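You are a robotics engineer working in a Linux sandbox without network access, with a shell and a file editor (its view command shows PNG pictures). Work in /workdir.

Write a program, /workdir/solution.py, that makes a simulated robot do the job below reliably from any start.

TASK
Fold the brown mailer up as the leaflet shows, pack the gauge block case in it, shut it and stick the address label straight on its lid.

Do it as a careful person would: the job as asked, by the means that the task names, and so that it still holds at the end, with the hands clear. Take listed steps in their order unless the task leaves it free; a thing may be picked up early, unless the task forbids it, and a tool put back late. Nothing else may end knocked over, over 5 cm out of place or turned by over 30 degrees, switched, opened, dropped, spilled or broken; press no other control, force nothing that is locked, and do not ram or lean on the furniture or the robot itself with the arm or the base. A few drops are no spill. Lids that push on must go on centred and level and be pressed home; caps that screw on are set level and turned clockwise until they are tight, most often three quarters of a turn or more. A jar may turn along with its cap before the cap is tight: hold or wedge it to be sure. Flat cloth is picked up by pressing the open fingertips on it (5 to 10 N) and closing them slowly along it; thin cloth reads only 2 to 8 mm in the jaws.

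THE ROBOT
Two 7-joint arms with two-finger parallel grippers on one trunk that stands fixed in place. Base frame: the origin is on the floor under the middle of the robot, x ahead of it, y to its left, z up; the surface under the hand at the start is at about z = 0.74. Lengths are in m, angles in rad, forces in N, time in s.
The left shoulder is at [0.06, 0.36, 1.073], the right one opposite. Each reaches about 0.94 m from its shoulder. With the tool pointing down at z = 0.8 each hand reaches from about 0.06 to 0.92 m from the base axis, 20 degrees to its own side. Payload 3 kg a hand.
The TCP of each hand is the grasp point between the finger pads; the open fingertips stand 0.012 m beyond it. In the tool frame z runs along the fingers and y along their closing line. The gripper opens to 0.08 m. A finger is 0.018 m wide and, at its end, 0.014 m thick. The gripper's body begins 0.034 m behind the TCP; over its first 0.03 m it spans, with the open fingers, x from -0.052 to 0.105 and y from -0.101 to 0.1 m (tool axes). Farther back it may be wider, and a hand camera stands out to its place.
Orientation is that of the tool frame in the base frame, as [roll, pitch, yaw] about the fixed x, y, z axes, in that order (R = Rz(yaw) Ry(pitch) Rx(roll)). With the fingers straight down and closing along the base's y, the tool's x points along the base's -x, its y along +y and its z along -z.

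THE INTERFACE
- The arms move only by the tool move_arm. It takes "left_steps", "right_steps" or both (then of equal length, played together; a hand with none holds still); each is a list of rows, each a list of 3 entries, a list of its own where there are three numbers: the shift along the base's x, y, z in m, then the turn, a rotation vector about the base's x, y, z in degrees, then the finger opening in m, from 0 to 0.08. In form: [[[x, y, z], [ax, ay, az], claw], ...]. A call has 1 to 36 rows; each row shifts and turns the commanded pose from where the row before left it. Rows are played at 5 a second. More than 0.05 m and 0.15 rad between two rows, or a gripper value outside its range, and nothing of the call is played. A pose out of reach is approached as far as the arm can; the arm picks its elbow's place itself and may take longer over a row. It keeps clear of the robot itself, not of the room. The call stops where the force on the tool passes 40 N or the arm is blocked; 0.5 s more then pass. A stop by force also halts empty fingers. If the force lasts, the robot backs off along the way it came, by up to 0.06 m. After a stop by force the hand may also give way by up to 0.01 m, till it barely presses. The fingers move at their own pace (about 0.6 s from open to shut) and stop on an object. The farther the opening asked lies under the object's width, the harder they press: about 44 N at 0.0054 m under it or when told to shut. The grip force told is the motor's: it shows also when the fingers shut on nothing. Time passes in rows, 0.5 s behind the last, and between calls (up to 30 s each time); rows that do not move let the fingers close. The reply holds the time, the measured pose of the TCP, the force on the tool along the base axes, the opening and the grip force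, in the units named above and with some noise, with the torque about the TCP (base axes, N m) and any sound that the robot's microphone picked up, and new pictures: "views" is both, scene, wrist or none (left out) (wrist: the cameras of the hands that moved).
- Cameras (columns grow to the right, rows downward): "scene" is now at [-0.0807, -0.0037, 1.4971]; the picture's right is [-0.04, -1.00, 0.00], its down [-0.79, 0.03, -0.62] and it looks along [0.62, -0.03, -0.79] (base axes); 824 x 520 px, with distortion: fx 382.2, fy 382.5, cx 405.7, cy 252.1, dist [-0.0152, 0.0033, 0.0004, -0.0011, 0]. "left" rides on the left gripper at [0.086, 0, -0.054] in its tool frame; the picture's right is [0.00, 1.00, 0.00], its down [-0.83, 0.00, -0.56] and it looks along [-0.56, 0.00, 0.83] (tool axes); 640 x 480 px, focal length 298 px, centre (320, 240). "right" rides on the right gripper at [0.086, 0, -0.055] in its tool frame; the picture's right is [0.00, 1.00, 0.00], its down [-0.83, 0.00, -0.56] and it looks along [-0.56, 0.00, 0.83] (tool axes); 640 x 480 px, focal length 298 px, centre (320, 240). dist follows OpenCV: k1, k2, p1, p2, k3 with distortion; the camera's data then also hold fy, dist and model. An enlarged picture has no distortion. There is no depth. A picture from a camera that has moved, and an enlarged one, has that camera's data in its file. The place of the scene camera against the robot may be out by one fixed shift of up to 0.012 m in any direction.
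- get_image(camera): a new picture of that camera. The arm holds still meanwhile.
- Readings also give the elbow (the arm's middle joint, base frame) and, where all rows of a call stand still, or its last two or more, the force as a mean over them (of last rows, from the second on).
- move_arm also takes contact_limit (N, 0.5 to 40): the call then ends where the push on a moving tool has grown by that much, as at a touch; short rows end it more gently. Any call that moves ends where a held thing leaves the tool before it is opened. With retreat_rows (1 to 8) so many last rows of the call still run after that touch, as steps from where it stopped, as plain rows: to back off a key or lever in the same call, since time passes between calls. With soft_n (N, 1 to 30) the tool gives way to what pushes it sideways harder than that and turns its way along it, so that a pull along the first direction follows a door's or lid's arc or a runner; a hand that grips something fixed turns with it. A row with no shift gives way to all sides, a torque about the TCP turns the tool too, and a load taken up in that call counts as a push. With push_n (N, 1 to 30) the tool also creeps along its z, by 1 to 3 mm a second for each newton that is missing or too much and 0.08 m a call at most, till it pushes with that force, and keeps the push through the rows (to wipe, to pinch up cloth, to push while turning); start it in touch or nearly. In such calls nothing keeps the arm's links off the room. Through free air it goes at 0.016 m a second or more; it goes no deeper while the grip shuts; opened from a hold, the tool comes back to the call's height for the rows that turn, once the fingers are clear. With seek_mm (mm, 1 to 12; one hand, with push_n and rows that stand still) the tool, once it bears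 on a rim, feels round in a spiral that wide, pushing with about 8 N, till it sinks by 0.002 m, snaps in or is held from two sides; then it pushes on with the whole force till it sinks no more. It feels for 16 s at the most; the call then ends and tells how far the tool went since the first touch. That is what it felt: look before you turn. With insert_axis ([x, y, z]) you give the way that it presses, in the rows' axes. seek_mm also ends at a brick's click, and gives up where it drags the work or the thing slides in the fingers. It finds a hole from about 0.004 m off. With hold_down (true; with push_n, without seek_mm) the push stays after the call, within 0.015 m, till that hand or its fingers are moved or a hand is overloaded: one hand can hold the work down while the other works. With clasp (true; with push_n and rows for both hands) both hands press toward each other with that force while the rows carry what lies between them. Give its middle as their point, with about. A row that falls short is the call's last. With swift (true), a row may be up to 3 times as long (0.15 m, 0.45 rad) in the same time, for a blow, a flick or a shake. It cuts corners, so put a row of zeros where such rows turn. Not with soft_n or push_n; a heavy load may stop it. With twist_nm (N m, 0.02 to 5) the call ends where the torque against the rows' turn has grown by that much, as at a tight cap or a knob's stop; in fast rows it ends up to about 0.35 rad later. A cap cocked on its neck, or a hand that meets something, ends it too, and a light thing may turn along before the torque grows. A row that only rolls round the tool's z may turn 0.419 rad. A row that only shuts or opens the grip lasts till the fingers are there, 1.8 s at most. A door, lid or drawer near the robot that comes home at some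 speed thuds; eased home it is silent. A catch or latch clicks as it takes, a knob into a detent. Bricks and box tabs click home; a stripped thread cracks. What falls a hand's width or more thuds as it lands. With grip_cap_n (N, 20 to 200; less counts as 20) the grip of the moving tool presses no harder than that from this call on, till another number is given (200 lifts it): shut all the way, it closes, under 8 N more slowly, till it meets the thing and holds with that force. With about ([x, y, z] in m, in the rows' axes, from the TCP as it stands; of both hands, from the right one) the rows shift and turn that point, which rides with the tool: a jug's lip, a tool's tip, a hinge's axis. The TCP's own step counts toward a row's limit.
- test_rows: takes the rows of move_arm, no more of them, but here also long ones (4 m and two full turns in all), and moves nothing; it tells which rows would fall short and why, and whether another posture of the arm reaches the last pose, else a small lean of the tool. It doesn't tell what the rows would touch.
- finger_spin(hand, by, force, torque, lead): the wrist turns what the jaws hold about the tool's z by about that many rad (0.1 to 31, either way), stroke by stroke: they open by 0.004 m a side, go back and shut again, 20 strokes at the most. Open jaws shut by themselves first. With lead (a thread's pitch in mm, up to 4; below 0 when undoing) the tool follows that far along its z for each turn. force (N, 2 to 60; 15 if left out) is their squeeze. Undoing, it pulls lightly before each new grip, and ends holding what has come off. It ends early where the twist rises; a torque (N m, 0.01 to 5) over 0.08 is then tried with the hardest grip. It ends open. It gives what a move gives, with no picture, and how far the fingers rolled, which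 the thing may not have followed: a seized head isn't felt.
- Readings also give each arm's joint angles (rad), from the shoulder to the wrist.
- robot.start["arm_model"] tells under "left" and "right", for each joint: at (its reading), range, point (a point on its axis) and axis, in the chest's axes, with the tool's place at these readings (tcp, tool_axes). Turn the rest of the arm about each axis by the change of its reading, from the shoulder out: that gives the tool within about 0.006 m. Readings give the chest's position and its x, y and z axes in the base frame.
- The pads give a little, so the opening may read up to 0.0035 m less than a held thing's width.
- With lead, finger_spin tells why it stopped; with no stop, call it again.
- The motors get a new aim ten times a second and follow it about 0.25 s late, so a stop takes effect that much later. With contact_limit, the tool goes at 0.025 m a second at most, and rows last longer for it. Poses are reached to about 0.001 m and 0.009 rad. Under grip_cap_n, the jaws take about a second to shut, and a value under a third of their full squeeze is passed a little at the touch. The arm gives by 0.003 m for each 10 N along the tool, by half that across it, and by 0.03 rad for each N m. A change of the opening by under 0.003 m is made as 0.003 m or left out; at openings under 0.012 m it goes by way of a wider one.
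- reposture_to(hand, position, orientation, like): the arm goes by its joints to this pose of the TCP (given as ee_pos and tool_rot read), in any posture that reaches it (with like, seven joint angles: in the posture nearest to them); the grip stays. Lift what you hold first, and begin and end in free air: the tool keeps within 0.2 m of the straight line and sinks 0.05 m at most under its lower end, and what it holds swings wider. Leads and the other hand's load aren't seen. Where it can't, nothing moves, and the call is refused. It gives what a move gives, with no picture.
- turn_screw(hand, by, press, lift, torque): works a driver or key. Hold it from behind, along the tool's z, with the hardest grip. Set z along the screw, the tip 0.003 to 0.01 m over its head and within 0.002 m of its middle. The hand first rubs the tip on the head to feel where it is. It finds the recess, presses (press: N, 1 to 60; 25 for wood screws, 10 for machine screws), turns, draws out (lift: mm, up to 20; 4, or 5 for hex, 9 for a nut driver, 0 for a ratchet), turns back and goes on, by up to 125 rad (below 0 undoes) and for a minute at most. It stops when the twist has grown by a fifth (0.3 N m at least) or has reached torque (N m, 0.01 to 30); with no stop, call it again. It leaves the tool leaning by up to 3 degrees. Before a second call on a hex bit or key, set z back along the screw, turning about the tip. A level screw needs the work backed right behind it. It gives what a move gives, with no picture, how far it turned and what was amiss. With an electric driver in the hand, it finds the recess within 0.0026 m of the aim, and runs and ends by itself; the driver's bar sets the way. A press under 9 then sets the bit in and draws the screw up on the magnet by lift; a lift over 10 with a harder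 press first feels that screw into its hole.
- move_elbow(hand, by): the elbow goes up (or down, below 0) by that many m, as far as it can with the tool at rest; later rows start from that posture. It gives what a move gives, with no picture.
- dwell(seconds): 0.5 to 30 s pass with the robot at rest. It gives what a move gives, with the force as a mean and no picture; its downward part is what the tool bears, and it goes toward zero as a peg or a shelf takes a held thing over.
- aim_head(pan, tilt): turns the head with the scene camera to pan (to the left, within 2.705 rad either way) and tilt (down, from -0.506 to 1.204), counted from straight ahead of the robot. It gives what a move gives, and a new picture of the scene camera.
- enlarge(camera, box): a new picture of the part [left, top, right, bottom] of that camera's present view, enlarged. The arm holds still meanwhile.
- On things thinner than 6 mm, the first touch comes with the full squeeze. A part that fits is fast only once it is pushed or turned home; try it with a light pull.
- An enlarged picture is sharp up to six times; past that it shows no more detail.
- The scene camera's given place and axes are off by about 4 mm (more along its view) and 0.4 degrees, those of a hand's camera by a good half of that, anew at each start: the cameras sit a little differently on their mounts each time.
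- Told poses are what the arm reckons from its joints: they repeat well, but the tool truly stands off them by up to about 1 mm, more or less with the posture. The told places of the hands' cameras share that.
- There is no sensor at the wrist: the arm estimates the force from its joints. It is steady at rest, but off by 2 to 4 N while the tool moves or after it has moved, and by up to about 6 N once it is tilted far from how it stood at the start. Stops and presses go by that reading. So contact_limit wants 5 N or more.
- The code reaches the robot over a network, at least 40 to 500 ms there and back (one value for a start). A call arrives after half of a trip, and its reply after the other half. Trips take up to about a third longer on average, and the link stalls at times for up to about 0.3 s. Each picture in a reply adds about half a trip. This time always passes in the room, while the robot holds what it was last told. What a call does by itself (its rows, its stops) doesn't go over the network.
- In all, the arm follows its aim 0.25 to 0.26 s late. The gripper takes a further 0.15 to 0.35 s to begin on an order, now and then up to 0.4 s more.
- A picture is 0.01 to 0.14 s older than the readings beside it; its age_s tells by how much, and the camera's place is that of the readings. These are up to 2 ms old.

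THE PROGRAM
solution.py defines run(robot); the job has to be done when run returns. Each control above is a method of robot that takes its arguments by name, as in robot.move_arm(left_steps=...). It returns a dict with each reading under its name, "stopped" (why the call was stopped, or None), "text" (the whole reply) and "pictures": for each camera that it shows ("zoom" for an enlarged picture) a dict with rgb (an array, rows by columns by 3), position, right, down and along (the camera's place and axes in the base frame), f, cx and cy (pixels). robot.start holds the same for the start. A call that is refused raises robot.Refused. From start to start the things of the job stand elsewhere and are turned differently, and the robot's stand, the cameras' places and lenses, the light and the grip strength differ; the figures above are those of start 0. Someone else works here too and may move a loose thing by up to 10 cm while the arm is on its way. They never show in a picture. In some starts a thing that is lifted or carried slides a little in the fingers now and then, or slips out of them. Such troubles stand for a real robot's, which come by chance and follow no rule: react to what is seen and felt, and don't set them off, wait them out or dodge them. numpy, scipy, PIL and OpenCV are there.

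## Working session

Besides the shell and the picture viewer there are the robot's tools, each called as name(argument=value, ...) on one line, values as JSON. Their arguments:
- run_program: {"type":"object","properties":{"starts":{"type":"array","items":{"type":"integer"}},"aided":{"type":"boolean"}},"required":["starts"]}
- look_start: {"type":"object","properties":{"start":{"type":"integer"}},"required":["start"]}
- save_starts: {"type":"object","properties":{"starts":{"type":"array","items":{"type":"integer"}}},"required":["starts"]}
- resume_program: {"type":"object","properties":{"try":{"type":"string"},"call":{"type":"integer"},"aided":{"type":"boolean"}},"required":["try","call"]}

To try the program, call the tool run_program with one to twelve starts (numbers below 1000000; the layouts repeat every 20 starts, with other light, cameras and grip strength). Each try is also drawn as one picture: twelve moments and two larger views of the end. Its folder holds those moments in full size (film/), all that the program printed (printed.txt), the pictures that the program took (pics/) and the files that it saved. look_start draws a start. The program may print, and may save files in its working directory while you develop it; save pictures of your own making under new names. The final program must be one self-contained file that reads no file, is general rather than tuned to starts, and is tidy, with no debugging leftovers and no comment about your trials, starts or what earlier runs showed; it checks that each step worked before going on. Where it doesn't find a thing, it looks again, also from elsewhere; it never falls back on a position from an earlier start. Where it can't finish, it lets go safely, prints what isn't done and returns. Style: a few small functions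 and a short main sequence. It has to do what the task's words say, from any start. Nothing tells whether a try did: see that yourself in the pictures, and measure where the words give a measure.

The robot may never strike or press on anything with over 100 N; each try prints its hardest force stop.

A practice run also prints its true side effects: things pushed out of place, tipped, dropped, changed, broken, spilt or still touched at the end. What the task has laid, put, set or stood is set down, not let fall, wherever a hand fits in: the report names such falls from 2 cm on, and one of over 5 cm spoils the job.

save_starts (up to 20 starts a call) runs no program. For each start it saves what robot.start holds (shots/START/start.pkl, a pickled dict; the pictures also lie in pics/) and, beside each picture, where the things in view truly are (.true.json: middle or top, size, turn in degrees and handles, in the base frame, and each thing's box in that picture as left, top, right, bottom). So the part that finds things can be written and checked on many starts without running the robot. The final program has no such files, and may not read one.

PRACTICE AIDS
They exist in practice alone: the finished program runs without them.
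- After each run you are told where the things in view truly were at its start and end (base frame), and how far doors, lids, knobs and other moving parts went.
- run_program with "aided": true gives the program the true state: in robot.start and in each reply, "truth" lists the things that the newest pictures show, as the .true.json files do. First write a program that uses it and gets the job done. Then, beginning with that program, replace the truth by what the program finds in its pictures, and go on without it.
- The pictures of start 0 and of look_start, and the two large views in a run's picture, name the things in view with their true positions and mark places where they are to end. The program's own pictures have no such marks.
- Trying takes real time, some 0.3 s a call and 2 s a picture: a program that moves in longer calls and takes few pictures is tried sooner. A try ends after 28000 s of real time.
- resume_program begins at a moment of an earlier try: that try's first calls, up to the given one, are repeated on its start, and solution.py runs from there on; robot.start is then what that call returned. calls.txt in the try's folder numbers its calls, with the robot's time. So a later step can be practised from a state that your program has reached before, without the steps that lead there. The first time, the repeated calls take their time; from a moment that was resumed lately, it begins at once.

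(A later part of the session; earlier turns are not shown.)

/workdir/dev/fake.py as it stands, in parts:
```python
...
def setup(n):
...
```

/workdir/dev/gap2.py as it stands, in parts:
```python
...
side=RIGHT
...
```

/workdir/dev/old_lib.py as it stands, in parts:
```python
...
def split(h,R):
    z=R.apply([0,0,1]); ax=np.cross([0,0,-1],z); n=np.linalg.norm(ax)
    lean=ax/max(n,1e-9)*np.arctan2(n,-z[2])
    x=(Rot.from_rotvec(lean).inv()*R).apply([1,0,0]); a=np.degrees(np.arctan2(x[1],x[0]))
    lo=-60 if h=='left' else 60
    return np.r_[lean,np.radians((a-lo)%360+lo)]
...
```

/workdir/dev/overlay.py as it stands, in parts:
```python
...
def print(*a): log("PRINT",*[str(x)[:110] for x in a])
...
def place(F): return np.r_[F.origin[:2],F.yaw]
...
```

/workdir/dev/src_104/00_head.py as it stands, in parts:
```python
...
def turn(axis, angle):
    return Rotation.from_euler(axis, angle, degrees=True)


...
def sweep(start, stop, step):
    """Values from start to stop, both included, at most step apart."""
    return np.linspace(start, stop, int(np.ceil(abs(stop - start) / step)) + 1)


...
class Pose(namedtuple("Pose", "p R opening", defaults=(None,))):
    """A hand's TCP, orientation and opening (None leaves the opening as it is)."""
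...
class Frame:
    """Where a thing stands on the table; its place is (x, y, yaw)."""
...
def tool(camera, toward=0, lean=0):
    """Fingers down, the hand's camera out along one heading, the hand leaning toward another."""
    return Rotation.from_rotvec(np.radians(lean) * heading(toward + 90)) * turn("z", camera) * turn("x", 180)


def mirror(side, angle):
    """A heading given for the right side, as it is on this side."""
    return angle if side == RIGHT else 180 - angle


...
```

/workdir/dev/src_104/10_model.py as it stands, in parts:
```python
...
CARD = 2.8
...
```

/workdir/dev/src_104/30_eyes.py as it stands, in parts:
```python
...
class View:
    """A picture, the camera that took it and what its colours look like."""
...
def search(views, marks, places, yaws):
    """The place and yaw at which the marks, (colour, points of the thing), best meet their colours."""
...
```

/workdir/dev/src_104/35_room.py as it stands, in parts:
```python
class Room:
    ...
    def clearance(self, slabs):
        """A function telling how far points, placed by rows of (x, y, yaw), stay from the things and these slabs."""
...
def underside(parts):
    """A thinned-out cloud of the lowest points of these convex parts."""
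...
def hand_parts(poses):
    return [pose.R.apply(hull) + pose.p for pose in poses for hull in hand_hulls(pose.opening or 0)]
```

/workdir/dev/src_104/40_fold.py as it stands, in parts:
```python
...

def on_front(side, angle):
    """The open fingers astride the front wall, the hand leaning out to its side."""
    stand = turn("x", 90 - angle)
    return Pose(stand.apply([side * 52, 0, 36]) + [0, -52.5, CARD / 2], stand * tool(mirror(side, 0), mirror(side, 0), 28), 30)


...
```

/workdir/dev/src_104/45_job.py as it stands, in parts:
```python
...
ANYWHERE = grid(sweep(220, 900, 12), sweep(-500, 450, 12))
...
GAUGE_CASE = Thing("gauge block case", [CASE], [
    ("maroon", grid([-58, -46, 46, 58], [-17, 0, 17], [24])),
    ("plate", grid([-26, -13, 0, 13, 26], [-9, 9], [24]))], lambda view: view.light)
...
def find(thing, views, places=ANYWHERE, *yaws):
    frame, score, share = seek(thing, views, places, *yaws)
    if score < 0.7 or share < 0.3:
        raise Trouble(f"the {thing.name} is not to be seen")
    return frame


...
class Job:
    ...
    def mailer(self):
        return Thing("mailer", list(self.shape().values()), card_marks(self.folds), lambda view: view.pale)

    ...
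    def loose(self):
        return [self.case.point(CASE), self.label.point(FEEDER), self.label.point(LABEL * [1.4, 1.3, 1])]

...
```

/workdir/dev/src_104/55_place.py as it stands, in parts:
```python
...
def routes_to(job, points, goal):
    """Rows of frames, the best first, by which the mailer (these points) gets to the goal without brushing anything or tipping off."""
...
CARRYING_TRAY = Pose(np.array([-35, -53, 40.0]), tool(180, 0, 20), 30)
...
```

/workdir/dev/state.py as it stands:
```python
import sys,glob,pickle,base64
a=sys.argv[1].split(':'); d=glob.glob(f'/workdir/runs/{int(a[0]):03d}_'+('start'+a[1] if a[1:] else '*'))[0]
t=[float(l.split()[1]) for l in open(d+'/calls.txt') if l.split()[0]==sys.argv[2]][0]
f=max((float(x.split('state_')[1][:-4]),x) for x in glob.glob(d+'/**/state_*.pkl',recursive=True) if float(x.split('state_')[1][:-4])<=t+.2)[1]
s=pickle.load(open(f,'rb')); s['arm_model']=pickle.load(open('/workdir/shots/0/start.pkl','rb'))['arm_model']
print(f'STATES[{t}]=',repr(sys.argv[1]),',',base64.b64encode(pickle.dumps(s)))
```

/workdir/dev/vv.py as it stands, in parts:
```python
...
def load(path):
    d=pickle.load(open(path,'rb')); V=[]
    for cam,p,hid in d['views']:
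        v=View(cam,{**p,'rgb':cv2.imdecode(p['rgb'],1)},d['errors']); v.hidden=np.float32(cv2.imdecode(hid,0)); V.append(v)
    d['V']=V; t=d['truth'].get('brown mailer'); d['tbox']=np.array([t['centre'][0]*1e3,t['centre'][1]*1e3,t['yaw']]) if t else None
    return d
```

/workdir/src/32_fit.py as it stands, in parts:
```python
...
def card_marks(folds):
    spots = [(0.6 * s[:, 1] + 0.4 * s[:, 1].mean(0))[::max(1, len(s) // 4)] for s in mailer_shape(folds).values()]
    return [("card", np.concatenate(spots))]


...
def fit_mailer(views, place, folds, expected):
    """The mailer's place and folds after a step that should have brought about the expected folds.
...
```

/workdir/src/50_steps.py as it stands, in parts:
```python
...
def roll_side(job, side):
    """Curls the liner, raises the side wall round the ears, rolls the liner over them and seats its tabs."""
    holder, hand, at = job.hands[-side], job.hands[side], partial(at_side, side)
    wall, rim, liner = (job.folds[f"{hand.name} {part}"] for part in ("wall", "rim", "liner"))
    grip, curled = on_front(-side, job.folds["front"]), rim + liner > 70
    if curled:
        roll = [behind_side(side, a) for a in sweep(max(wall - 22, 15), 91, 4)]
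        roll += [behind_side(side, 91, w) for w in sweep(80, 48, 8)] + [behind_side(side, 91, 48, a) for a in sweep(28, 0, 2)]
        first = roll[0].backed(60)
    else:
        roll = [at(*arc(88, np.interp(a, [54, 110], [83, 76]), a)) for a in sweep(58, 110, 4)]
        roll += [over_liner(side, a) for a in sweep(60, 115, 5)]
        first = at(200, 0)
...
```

```bash
cd /workdir && ls runs/106_start220/pics | grep png | sed -n 1,75p | tr '\n' ' '; echo; sed -n 150,236p runs/106_start220/calls.txt | tr '\n' ';'; echo; cat dev/seq.sh; cat dev/mk.sh; cat dev/layouts.py | head -30
```

```text
000_left.png 000_right.png 000_scene.png 007_scene.png 008_scene.png 009_zoom.png 013_left.png 016_left.png 020_left.png 027_right.png 030_right.png 034_right.png 043_scene.png 044_zoom.png 049_scene.png 050_zoom.png 051_zoom.png 059_right.png 081_zoom.png 082_left.png 084_right.png 091_right.png 1003_zoom.png 1004_left.png 1005_right.png 1006_zoom.png 1012_left.png 1031_zoom.png 1032_left.png 1033_right.png 1038_scene.png 1039_zoom.png 1043_left.png 1057_right.png 1068_zoom.png 1069_left.png 1070_right.png 1071_zoom.png 1072_zoom.png 1073_zoom.png 1079_right.png 1090_zoom.png 1091_left.png 1092_right.png 1093_zoom.png 115_zoom.png 116_left.png 117_right.png 118_zoom.png 125_right.png 145_zoom.png 146_left.png 147_right.png 149_zoom.png 156_left.png 186_zoom.png 187_left.png 188_right.png 189_zoom.png 196_left.png 212_zoom.png 213_left.png 214_right.png 221_left.png 241_zoom.png 242_left.png 243_right.png 244_zoom.png 251_left.png 268_zoom.png 269_left.png 270_right.png 277_left.png 297_zoom.png 298_left.png 
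150 261.4 s move_arm;151 263.0 s move_arm;152 264.3 s reposture_to;153 265.9 s move_arm;154 268.8 s reposture_to;155 268.9 s enlarge;156 269.1 s get_image;157 269.3 s get_image;158 272.1 s enlarge;159 275.3 s move_arm;160 277.1 s reposture_to;161 278.5 s move_arm;162 280.9 s reposture_to;163 282.5 s move_arm;164 282.6 s get_image;165 283.7 s move_arm;166 285.3 s move_arm;167 286.7 s move_arm;168 287.5 s move_arm;169 289.9 s move_arm;170 291.1 s move_arm;171 291.9 s move_arm;172 293.3 s move_arm;173 294.7 s move_arm;174 296.5 s move_arm;175 297.9 s move_arm;176 300.3 s reposture_to;177 301.2 s move_arm;178 302.9 s reposture_to;179 303.0 s enlarge;180 303.3 s get_image;181 303.5 s get_image;182 306.4 s move_arm;183 307.8 s reposture_to;184 309.1 s move_arm;185 311.8 s reposture_to;186 313.8 s move_arm;187 313.9 s get_image;188 315.2 s move_arm;189 316.2 s move_arm;190 317.8 s move_arm;191 319.2 s move_arm;192 320.2 s move_arm;193 322.1 s move_arm;194 330.0 s move_arm;195 336.6 s move_arm;196 343.2 s dwell;197 347.0 s move_arm;198 350.6 s move_arm;199 353.0 s move_arm;200 353.8 s move_arm;201 354.8 s move_arm;202 356.1 s reposture_to;203 357.1 s move_arm;204 359.6 s reposture_to;205 359.8 s enlarge;206 360.0 s get_image;207 360.2 s get_image;208 364.2 s enlarge;209 367.5 s move_arm;210 369.2 s reposture_to;211 370.8 s move_arm;212 373.1 s reposture_to;213 374.7 s move_arm;214 374.8 s get_image;215 375.9 s move_arm;216 377.3 s move_arm;217 378.9 s move_arm;218 379.7 s move_arm;219 387.5 s move_arm;220 388.9 s move_arm;221 390.1 s move_arm;222 391.0 s move_arm;223 392.4 s move_arm;224 393.8 s move_arm;225 395.6 s move_arm;226 397.2 s move_arm;227 399.9 s reposture_to;228 400.7 s move_arm;229 403.1 s reposture_to;230 403.2 s enlarge;231 403.4 s get_image;232 403.6 s get_image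;233 406.7 s move_arm;234 408.3 s reposture_to;235 409.2 s move_arm;236 412.2 s reposture_to;
awk '{c=substr($3,1,1); c=substr($4,1,1); if($4=="get_image")c="I"; if($4=="enlarge")c="Z"; if($4=="dwell")c="D["$1"@"$2"]"; if($4=="reposture_to")c="r"; printf "%s",c} END{print ""}' $1/calls.txt | sed 's/\(mr\)\{2,\}/~/g'
#!/bin/bash
# mk.sh [run:start call]...: solution.py = sources + overlay + stdin; embeds the states saved at or before those calls (picked by clock in resume)
cd /workdir; { cat src/*.py dev/overlay.py; echo "STATES={}"; while [ -n "$1" ]; do python3 dev/state.py $1 $2; shift; shift; done; cat -; } > solution.py; python3 -m py_compile solution.py
import sys; sys.path.insert(0,'/workdir/dev')
from rect import *
import pickle
def truth(s):
    T={}
    for c in ['scene','left','right']:
        for t in json.load(open(f'/workdir/shots/{s}/pics/000_{c}.true.json'))['things']: T[t['name']]=t
    return T
if __name__=='__main__':
    S=360; out=[]
    for s in range(20):
        c=load(f'shots/{s}/pics/000_scene.png')
        Y,X=np.meshgrid(np.arange(0.5,-0.55,-1/S),np.arange(0.95,0.15,-1/S)); u=proj(c,np.stack([X,Y,X*0+.74],-1)).astype(np.float32)
        im=cv2.remap(c['rgb'][:,:,::-1].copy(),u[...,0],u[...,1],cv2.INTER_LINEAR)
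        P=lambda x,y:(int((0.5-y)*S),int((0.95-x)*S))
        for x in np.arange(.2,.95,.1): cv2.line(im,P(x,.5),P(x,.48),(0,0,255),1); cv2.putText(im,f'{x:.1f}',P(x,.48),0,.3,(0,0,255))
        for y in np.arange(-.5,.5,.1): cv2.line(im,P(.15,y),P(.18,y),(0,0,255),1+(abs(y)<.01))
        for k,t in truth(s).items():
            if 'size' in t and 'centre' in t:
                a=np.radians(t['yaw']); e=np.array([np.cos(a),np.sin(a)]); f=np.array([-e[1],e[0]])
                cv2.polylines(im,[np.array([P(*(t['centre'][:2]+i*e*t['size'][0]/2+j*f*t['size'][1]/2)) for i,j in((1,1),(1,-1),(-1,-1),(-1,1))])],True,(0,255,0),1)
        cv2.putText(im,str(s),(30,20),0,.7,(255,0,0),2); out.append(im)
    cv2.imwrite('dev/m.png',np.vstack([np.hstack(out[i:i+5]) for i in range(0,20,5)]))
```

```bash
cd /workdir && cat dev/ends.py | head -40; cat dev/rect.py | head -30; cat src/30_eyes.py | sed -n 1,60p; sed -n 1,91p src/32_fit.py | grep -n "^def " 
```

```text
import sys,glob,cv2,numpy as np,json
ims=[]
for d in sorted(glob.glob(f'runs/{sys.argv[1]}_start*')):
    z=sorted(glob.glob(d+'/pics/*_zoom.png'),key=lambda f:int(f.split('/')[-1].split('_')[0]))
    im=cv2.imread(z[-1]); h,w=im.shape[:2]; im=cv2.resize(im[:,(w-h)//2-40:(w+h)//2+40],(400,340),interpolation=cv2.INTER_AREA)
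    cv2.putText(im,d.split('start')[1],(5,22),0,.7,(0,255,255),2); ims.append(im)
while len(ims)%4: ims.append(0*ims[0])
cv2.imwrite('dev/m.png',np.vstack([np.hstack(ims[k:k+4]) for k in range(0,len(ims),4)]))
import cv2,json,numpy as np,glob
def load(f):
    c=json.load(open(f[:-4]+'.json')); c['rgb']=cv2.imread(f)[:,:,::-1].copy(); return c
def proj(c,P):
    d=P-np.array(c['position']); z=d@np.array(c['along'])
    x=d@np.array(c['right'])/z; y=d@np.array(c['down'])/z
    if 'dist' in c:
        k1,k2,p1,p2,k3=c['dist']; r=x*x+y*y; g=1+k1*r+k2*r*r+k3*r**3
        x,y=x*g+2*p1*x*y+p2*(r+2*x*x),y*g+p1*(r+2*y*y)+2*p2*x*y
    return np.stack([c['cx']+c['f']*x,c['cy']+c.get('fy',c['f'])*y],-1)
if __name__=='__main__':
    a=np.radians(-104); ex=np.array([np.cos(a),np.sin(a),0]); ey=np.array([-np.sin(a),np.cos(a),0])
    X,Y=np.meshgrid(np.arange(-0.21,0.21,0.00025),np.arange(0.26,-0.12,-0.00025))
    P=np.array([0.465,-0.039,0.7425])+X[...,None]*ex+Y[...,None]*ey
    out=np.zeros(X.shape+(3,),np.uint8)
    for f in ['runs/003_start0/pics/001_right.png']+sorted(glob.glob('runs/003_start0/pics/00[2-8]_zoom.png')):
        c=load(f); u=proj(c,P).astype(np.float32)-0.5
        im=cv2.remap(c['rgb'],u[...,0],u[...,1],cv2.INTER_CUBIC); m=(u[...,0]>3)&(u[...,0]<636)&(u[...,1]>3)&(u[...,1]<476)
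        out[m]=im[m]
    cv2.imwrite('dev/blank_raw.png',out[:,:,::-1])
    for x in range(-200,210,20):
        cv2.line(out,((x+210)*4,0),((x+210)*4,2000),(0,0,255),1); cv2.putText(out,str(x),((x+210)*4+2,14),0,0.5,(255,0,0),1)
    for y in range(-100,260,20):
        cv2.line(out,(0,(260-y)*4),(2000,(260-y)*4),(0,0,255),1); cv2.putText(out,str(y),(2,(260-y)*4-2),0,0.5,(255,0,0),1)
    cv2.imwrite('dev/blank.png',out[:,:,::-1])
# ---------------------------------------------------------------- seeing

def sample(image, pixels, outside=0.0):
    """The image's values at these places, interpolated."""
    flat = (pixels.reshape(-1, 2) - 0.5).astype(np.float32)
    rows = np.resize(flat, (len(flat) // 1000 + 1, 1000, 2))
    values = cv2.remap(image, rows, None, cv2.INTER_LINEAR, borderValue=outside)
    return values.reshape(-1)[:len(flat)].reshape(pixels.shape[:-1])


def ramp(value, low, high):
    return np.clip((value - low) / (high - low), 0, 1)


class View:
    """A picture, the camera that took it and what its colours look like."""

    def __init__(self, camera, picture, errors):
        self.camera, self.picture, self.errors = camera, picture, errors
        self.eye = to_mm(picture["position"])
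        self.axes = np.array([picture["right"], picture["down"], picture["along"]])
        colour = np.log(cv2.GaussianBlur(picture["rgb"].astype(np.float32), (0, 0), 0.8) + 8)
        grey = (np.ptp(colour, axis=2) < 0.25) & (colour[..., 1] > np.percentile(colour[..., 1], 30))
        red, green, blue = np.moveaxis(colour - np.median(colour[grey], axis=0), 2, 0)
        self.light, self.warm = green, red - blue
        self.card = ramp(self.warm, 0.2, 0.35) * ramp(red - green, 0.5, 0.4)
        self.maroon = ramp(red - green, 0.22, 0.32) * ramp(green - blue, -0.05, 0.05)
        self.plate = np.maximum(ramp(green - blue, 0.1, 0.2) * ramp(green, -0.3, -0.1), 0.6 * self.maroon)
        self.dark, self.white = ramp(green, -0.5, -0.8), ramp(green, -0.4, -0.1) * ramp(self.warm, 0.25, 0.15)
        self.pale = blue - 0.5 * red
        slope = np.hypot(*np.gradient(green))
        self.edges = cv2.GaussianBlur(ramp(slope, 0.02, 0.08), (0, 0), 1.2)
        self.hidden = np.zeros(green.shape, np.float32)

    def project(self, points, error=None):
        """Pixels of these points; error is the camera's shift and turn on its mount."""
        error = self.errors[self.camera] if error is None else error
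        axes = Rotation.from_rotvec(np.radians(error[3:])).as_matrix() @ self.axes
        rays = (points - self.eye) @ axes.T - error[:3]
        flat = rays[..., :2] / np.maximum(rays[..., 2:], 5)
        k1, k2 = self.picture.get("dist", (0, 0))[:2]
        radius = np.minimum((flat ** 2).sum(-1, keepdims=True), 4)
        return flat * (1 + k1 * radius + k2 * radius ** 2) * self.picture["f"] + [self.picture["cx"], self.picture["cy"]]

    def cover(self, outlines):
        """Mask of the convex hulls of these sets of pixels."""
        mask = np.zeros(self.hidden.shape, np.float32)
        for pixels in outlines:
            corners = np.round((np.clip(pixels.reshape(-1, 2), -1e5, 1e5) - 0.5) * 8).astype(np.int32)
            cv2.fillConvexPoly(mask, cv2.convexHull(corners), 1.0, shift=3)
        return mask

    def contour(self, slabs):
        """Places on the silhouette of projected slabs: corner, next corner, face, pixel, outward normal."""
        corners = np.concatenate(slabs)
        starts = np.cumsum([0] + [len(s) for s in slabs])
        follower = np.concatenate([np.roll(np.arange(a, b), -1) for a, b in zip(starts, starts[1:])])
        edges = np.stack([corners[follower] - corners] * 2, 2)
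        counts = np.minimum(np.linalg.norm(edges[:, 0, 0], axis=1) / 5, 40).astype(int)
        index = np.repeat(np.arange(len(corners)), counts)
4:def placed(views, slabs, place):
9:def agreement(views, place, folds):
28:def climb(score, values, steps, rounds=4):
41:def card_marks(folds):
46:def fit_place(views, place, folds):
52:def outline_match(view, slabs):
59:def fit_mailer(views, place, folds, expected):
```

```bash
cd /workdir && python3 - <<'E'
import cv2,numpy as np
d='runs/106_start220/pics/'
ims=[cv2.imread(d+n+'.png') for n in ('241_zoom','244_zoom','251_left','268_zoom','269_left','270_right')]
ims=[cv2.resize(i,(640,int(640*0.68))) for i in ims]
cv2.imwrite('dev/m.png',np.vstack([np.hstack(ims[:3]),np.hstack(ims[3:])]))
E
```

```text
(no output)
```

View /workdir/dev/m.png

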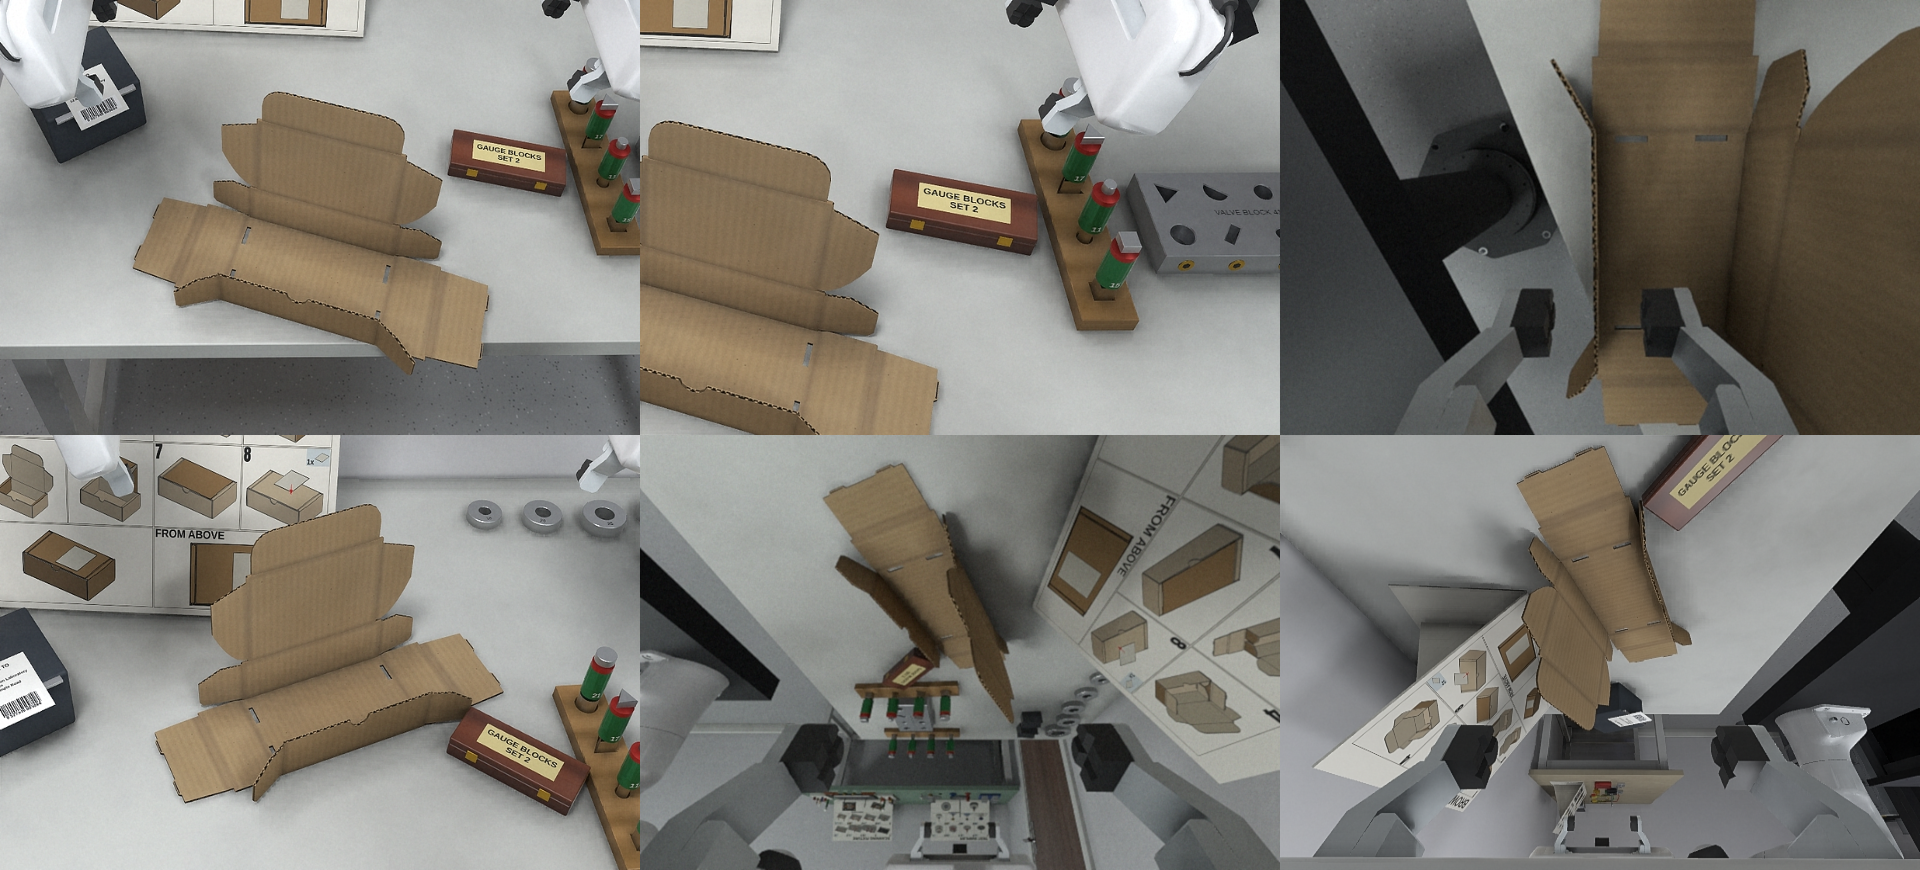

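```bash
cd /workdir && cat > dev/r220.py <<'E'
import sys; sys.path.insert(0,'/workdir/dev')
from fake import *
import json
def pic(n):
    f='/workdir/runs/106_start220/pics/'+n; c=json.load(open(f+'.json')); c['rgb']=cv2.imread(f+'.png')[:,:,::-1].copy(); return c
job=setup(0)
err={c:np.zeros(6) for c in job.errors}
V=lambda n:View('scene' if n.endswith(('zoom','scene')) else n.split('_')[1],pic(n),err)
folds=dict(job.folds,**{"front":89,"left front ear":-22,"right front ear":-22,"back":88,"left back ear":-15,"right back ear":-15})
res=[]
for names in (('241_zoom','242_left','243_right'),('268_zoom','269_left','270_right')):
    vs=[V(n) for n in names]
    p,_=search(vs[:1],card_marks(folds),ANYWHERE,sweep(-130,-50,5))
    p,f,s=fit_mailer(vs,p,folds,{}); p,f,s=fit_mailer(vs,p,f,{})
    c=find(GAUGE_CASE,[vs[0]])
    print(p.round(1),s,{k:round(v) for k,v in f.items() if abs(v)>3},'case',c.place.round(1)); res.append((p,f,c))
pickle.dump([(p,f,c.place) for p,f,c in res],open('/tmp/r220.pkl','wb'))
job.box,job.folds,job.case=Frame(*res[0][0]),res[0][1],res[0][2]
pts=underside(job.mailer().slabs + hand_parts([CARRYING_TRAY]))
fr=next(routes_to(job,pts,res[1][0]))
cl=job.room.clearance(job.loose())
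for F in fr[::2]: print(F.place.round(),cl(pts,F.place).round(1))
E
python3 dev/r220.py
```

```text
   low share [ 372.6  -52.4 -107.2] 0.5480378890392422 FW=90 BW=87 LBE=-15 LFE=-22 RBE=-15 RFE=-22
   low share [ 372.7  -52.4 -107.2] 0.5486486486486486 FW=90 BW=87 LBE=-15 LFE=-22 RBE=-15 RFE=-22
PRINT [ 372.7  -52.4 -107.2] 0.5486486486486486 {'front': 90, 'back': 87, 'left back ear': -15, 'left front ear': -22, 'right back ear': -15, 'right front ear case [ 516.7 -291.6 -103.2]
   low share [ 595.  -127.4  -67.9] 0.47572815533980584 FW=92 BW=85 LBE=-15 LFE=-22 RBE=-15 RFE=-22
   low share [ 595.  -127.1  -67.9] 0.5020979020979021 FW=90 BW=85 LBE=-15 LFE=-22 RBE=-15 RFE=-22
PRINT [ 595.  -127.1  -67.9] 0.5020979020979021 {'front': 90, 'back': 85, 'left back ear': -15, 'left front ear': -22, 'right back ear': -15, 'right front ear case [ 526.8 -313.8 -125.2]
PRINT [ 378.  -46. -105.] 54.8
PRINT [ 390.  -33. -100.] 47.9
PRINT [401. -20. -95.] 45.9
PRINT [413.  -7. -90.] 41.7
PRINT [424.   5. -85.] 40.3
PRINT [435.  18. -80.] 34.2
PRINT [447.  31. -75.] 27.4
PRINT [458.  44. -70.] 25.3
PRINT [470.  43. -68.] 20.5
PRINT [481.  27. -68.] 13.7
PRINT [492.  12. -68.] 13.7
PRINT [504.  -4. -68.] 11.6
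PRINT [515. -19. -68.] 6.8
PRINT [527. -35. -68.] -4.8
PRINT [538. -50. -68.] 4.8
PRINT [549. -65. -68.] 6.8
PRINT [561. -81. -68.] -4.8
PRINT [572. -96. -68.] -4.8
PRINT [ 584. -112.  -68.] 11.6
PRINT [ 595. -127.  -68.] 23.9
```

```bash
cd /workdir && cp -r src dev/src_106 && python3 - <<'E'
p='src/40_fold.py'; s=open(p).read()
s=s.replace('''def on_front(side, angle):
    """The open fingers astride the front wall, the hand leaning out to its side."""
    stand = turn("x", 90 - angle)
    return Pose(stand.apply([side * 52, 0, 36]) + [0, -52.5, CARD / 2], stand * tool(mirror(side, 0), mirror(side, 0), 28), 30)
''','''def on_front(side, angle, x=52, z=36, lean=28):
    """The open fingers astride the front wall, the hand leaning out to its side."""
    stand = turn("x", 90 - angle)
    return Pose(stand.apply([side * x, 0, z]) + [0, -52.5, CARD / 2], stand * tool(mirror(side, 0), mirror(side, 0), lean), 30)
''')
open(p,'w').write(s)
p='src/50_steps.py'; s=open(p).read()
s=s.replace('on_front(-side, job.folds["front"]), rim + liner > 70','on_front(-side, job.folds["front"], x=55, z=42, lean=36), rim + liner > 70')
open(p,'w').write(s)
E
diff -r src dev/src_106; cat dev/gap2.py | head -60
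```

```text
diff -r src/40_fold.py dev/src_106/40_fold.py
27c27
< def on_front(side, angle, x=52, z=36, lean=28):
---
> def on_front(side, angle):
30c30
<     return Pose(stand.apply([side * x, 0, z]) + [0, -52.5, CARD / 2], stand * tool(mirror(side, 0), mirror(side, 0), lean), 30)
---
>     return Pose(stand.apply([side * 52, 0, 36]) + [0, -52.5, CARD / 2], stand * tool(mirror(side, 0), mirror(side, 0), 28), 30)
diff -r src/50_steps.py dev/src_106/50_steps.py
85c85
<     grip, curled = on_front(-side, job.folds["front"], x=55, z=42, lean=36), rim + liner > 70
---
>     grip, curled = on_front(-side, job.folds["front"]), rim + liner > 70
__name__='x'
exec(open('/workdir/dev/gap.py').read())
side=RIGHT
done={**dict.fromkeys(PANELS,0.),'front':89,'back':90,**{f'left {k}':v for k,v in {**ROLLED,'wall':90}.items()}}
S=mailer_shape(done)
for lean,x,z in ((28,52,36),(34,54,40),(35,55,41),(36,55,42),(38,54,42)):
    grip=Pose(np.array([-x,-52.5,z+CARD/2-2]),tool(180,180,lean),0)
    print('lean',lean,x,z,end=': ')
    z0=over_liner(side,115).p[2]
    for name,p in [('liner115',over_liner(side,115)),('beh48',behind_side(side,91,48,0)),('close44',astride_side(side,np.interp(44,[24,48],[36,z0]),44).moved(x=4.7-22))]:
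        print(name,hands(grip,p)[0],end='; ')
    for o in (0,30):
      print('wall',o,min(round(gap(h,S[n].reshape(-1,3)),1) for h in hand_parts([grip.opened(o)]) for n in ('left liner','left rim','left wall')),end='; ')
    print('low',min(h[:,2].min() for h in hand_parts([grip])[2:]).round())
```

```bash
cd /workdir && nproc && (for n in $(seq 0 19); do echo $n; done | OMP_NUM_THREADS=1 OPENBLAS_NUM_THREADS=1 timeout 560 xargs -P $(nproc) -I{} sh -c 'python3 dev/fake.py {} > /tmp/fk_{}.out 2>&1'); for n in $(seq 0 19); do echo "== $n: $(grep -c . /tmp/fk_$n.out) lines; $(grep -E 'tight|Trouble|Error|Trying' /tmp/fk_$n.out | cut -c1-90 | tr '\n' ';') $(tail -1 /tmp/fk_$n.out | cut -c1-60)"; done
```

```text
2
== 0: 19 lines;    tight fold left back ear -0.48 0.44;   tight fold left back ear 0.44 0.44;   tight pack case -0.11 0.38;   tight pack case 0.38 0.38; rows 2979 cpu 115.92581009864807
== 1: 11 lines;  rows 2838 cpu 32.27050232887268
== 2: 10 lines;  rows 2811 cpu 30.694978952407837
== 3: 10 lines;  rows 2757 cpu 26.789750814437866
== 4: 9 lines;  rows 2748 cpu 23.868723154067993
== 5: 10 lines;  rows 2841 cpu 47.507527589797974
== 6: 16 lines;    tight fold right front ear -0.7 0.39;   tight fold right front ear 0.4 0.43;   tight fold left back ear -0.52 0.44;   tight fold left back ear 0.44 0.44; rows 2952 cpu 40.78015923500061
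== 7: 12 lines;  rows 2862 cpu 32.41392230987549
== 8: 18 lines;    tight fold right back ear -0.39 0.44;   tight fold right back ear 0.44 0.45;   tight fold right front ear -0.8 0.13;   tight fold right front ear 0.13 0.16;   tight fold left back ear -0.87 0.44;   tight fold left back ear 0.44 0.44;   tight fold left front ear 0.4 0.46; rows 2798 cpu 31.97205090522766
== 9: 12 lines;  rows 2810 cpu 32.306100368499756
== 10: 22 lines;    tight fold right front ear 0.39 0.46;   tight fold left back ear -1.12 0.39;   tight fold left back ear 0.43 0.39;   tight fold left front ear -0.66 0.33;   tight fold left front ear 0.33 0.33;   tight pack case -0.65 0.44;   tight pack case 0.44 0.44; rows 3122 cpu 66.37777280807495
== 11: 15 lines;  rows 3182 cpu 72.11909532546997
== 12: 9 lines;  rows 2724 cpu 23.903383255004883
== 13: 19 lines;    tight fold right back ear -0.62 0.43;   tight fold right back ear 0.43 0.5;   tight fold right front ear 0.06 0.35;   tight fold right front ear 0.35 0.35; rows 2933 cpu 37.902923583984375
== 14: 12 lines;  rows 2752 cpu 26.230998039245605
== 15: 10 lines;  rows 2832 cpu 29.526159524917603
== 16: 11 lines;  rows 2822 cpu 32.849205017089844
== 17: 16 lines;    tight fold right back ear -0.52 0.5;   tight fold right back ear 0.5 0.5;   tight fold right front ear -0.44 0.44;   tight fold right front ear 0.44 0.28; rows 2810 cpu 28.873831510543823
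== 18: 21 lines;  rows 3301 cpu 166.37846851348877
== 19: 12 lines;  rows 2858 cpu 33.68970966339111
```

```bash
cd /workdir && cat src/*.py > solution.py && python3 -m py_compile solution.py && cp solution.py dev/final_107.py && diff solution.py dev/final_106.py | wc -l
```

```text
12
```

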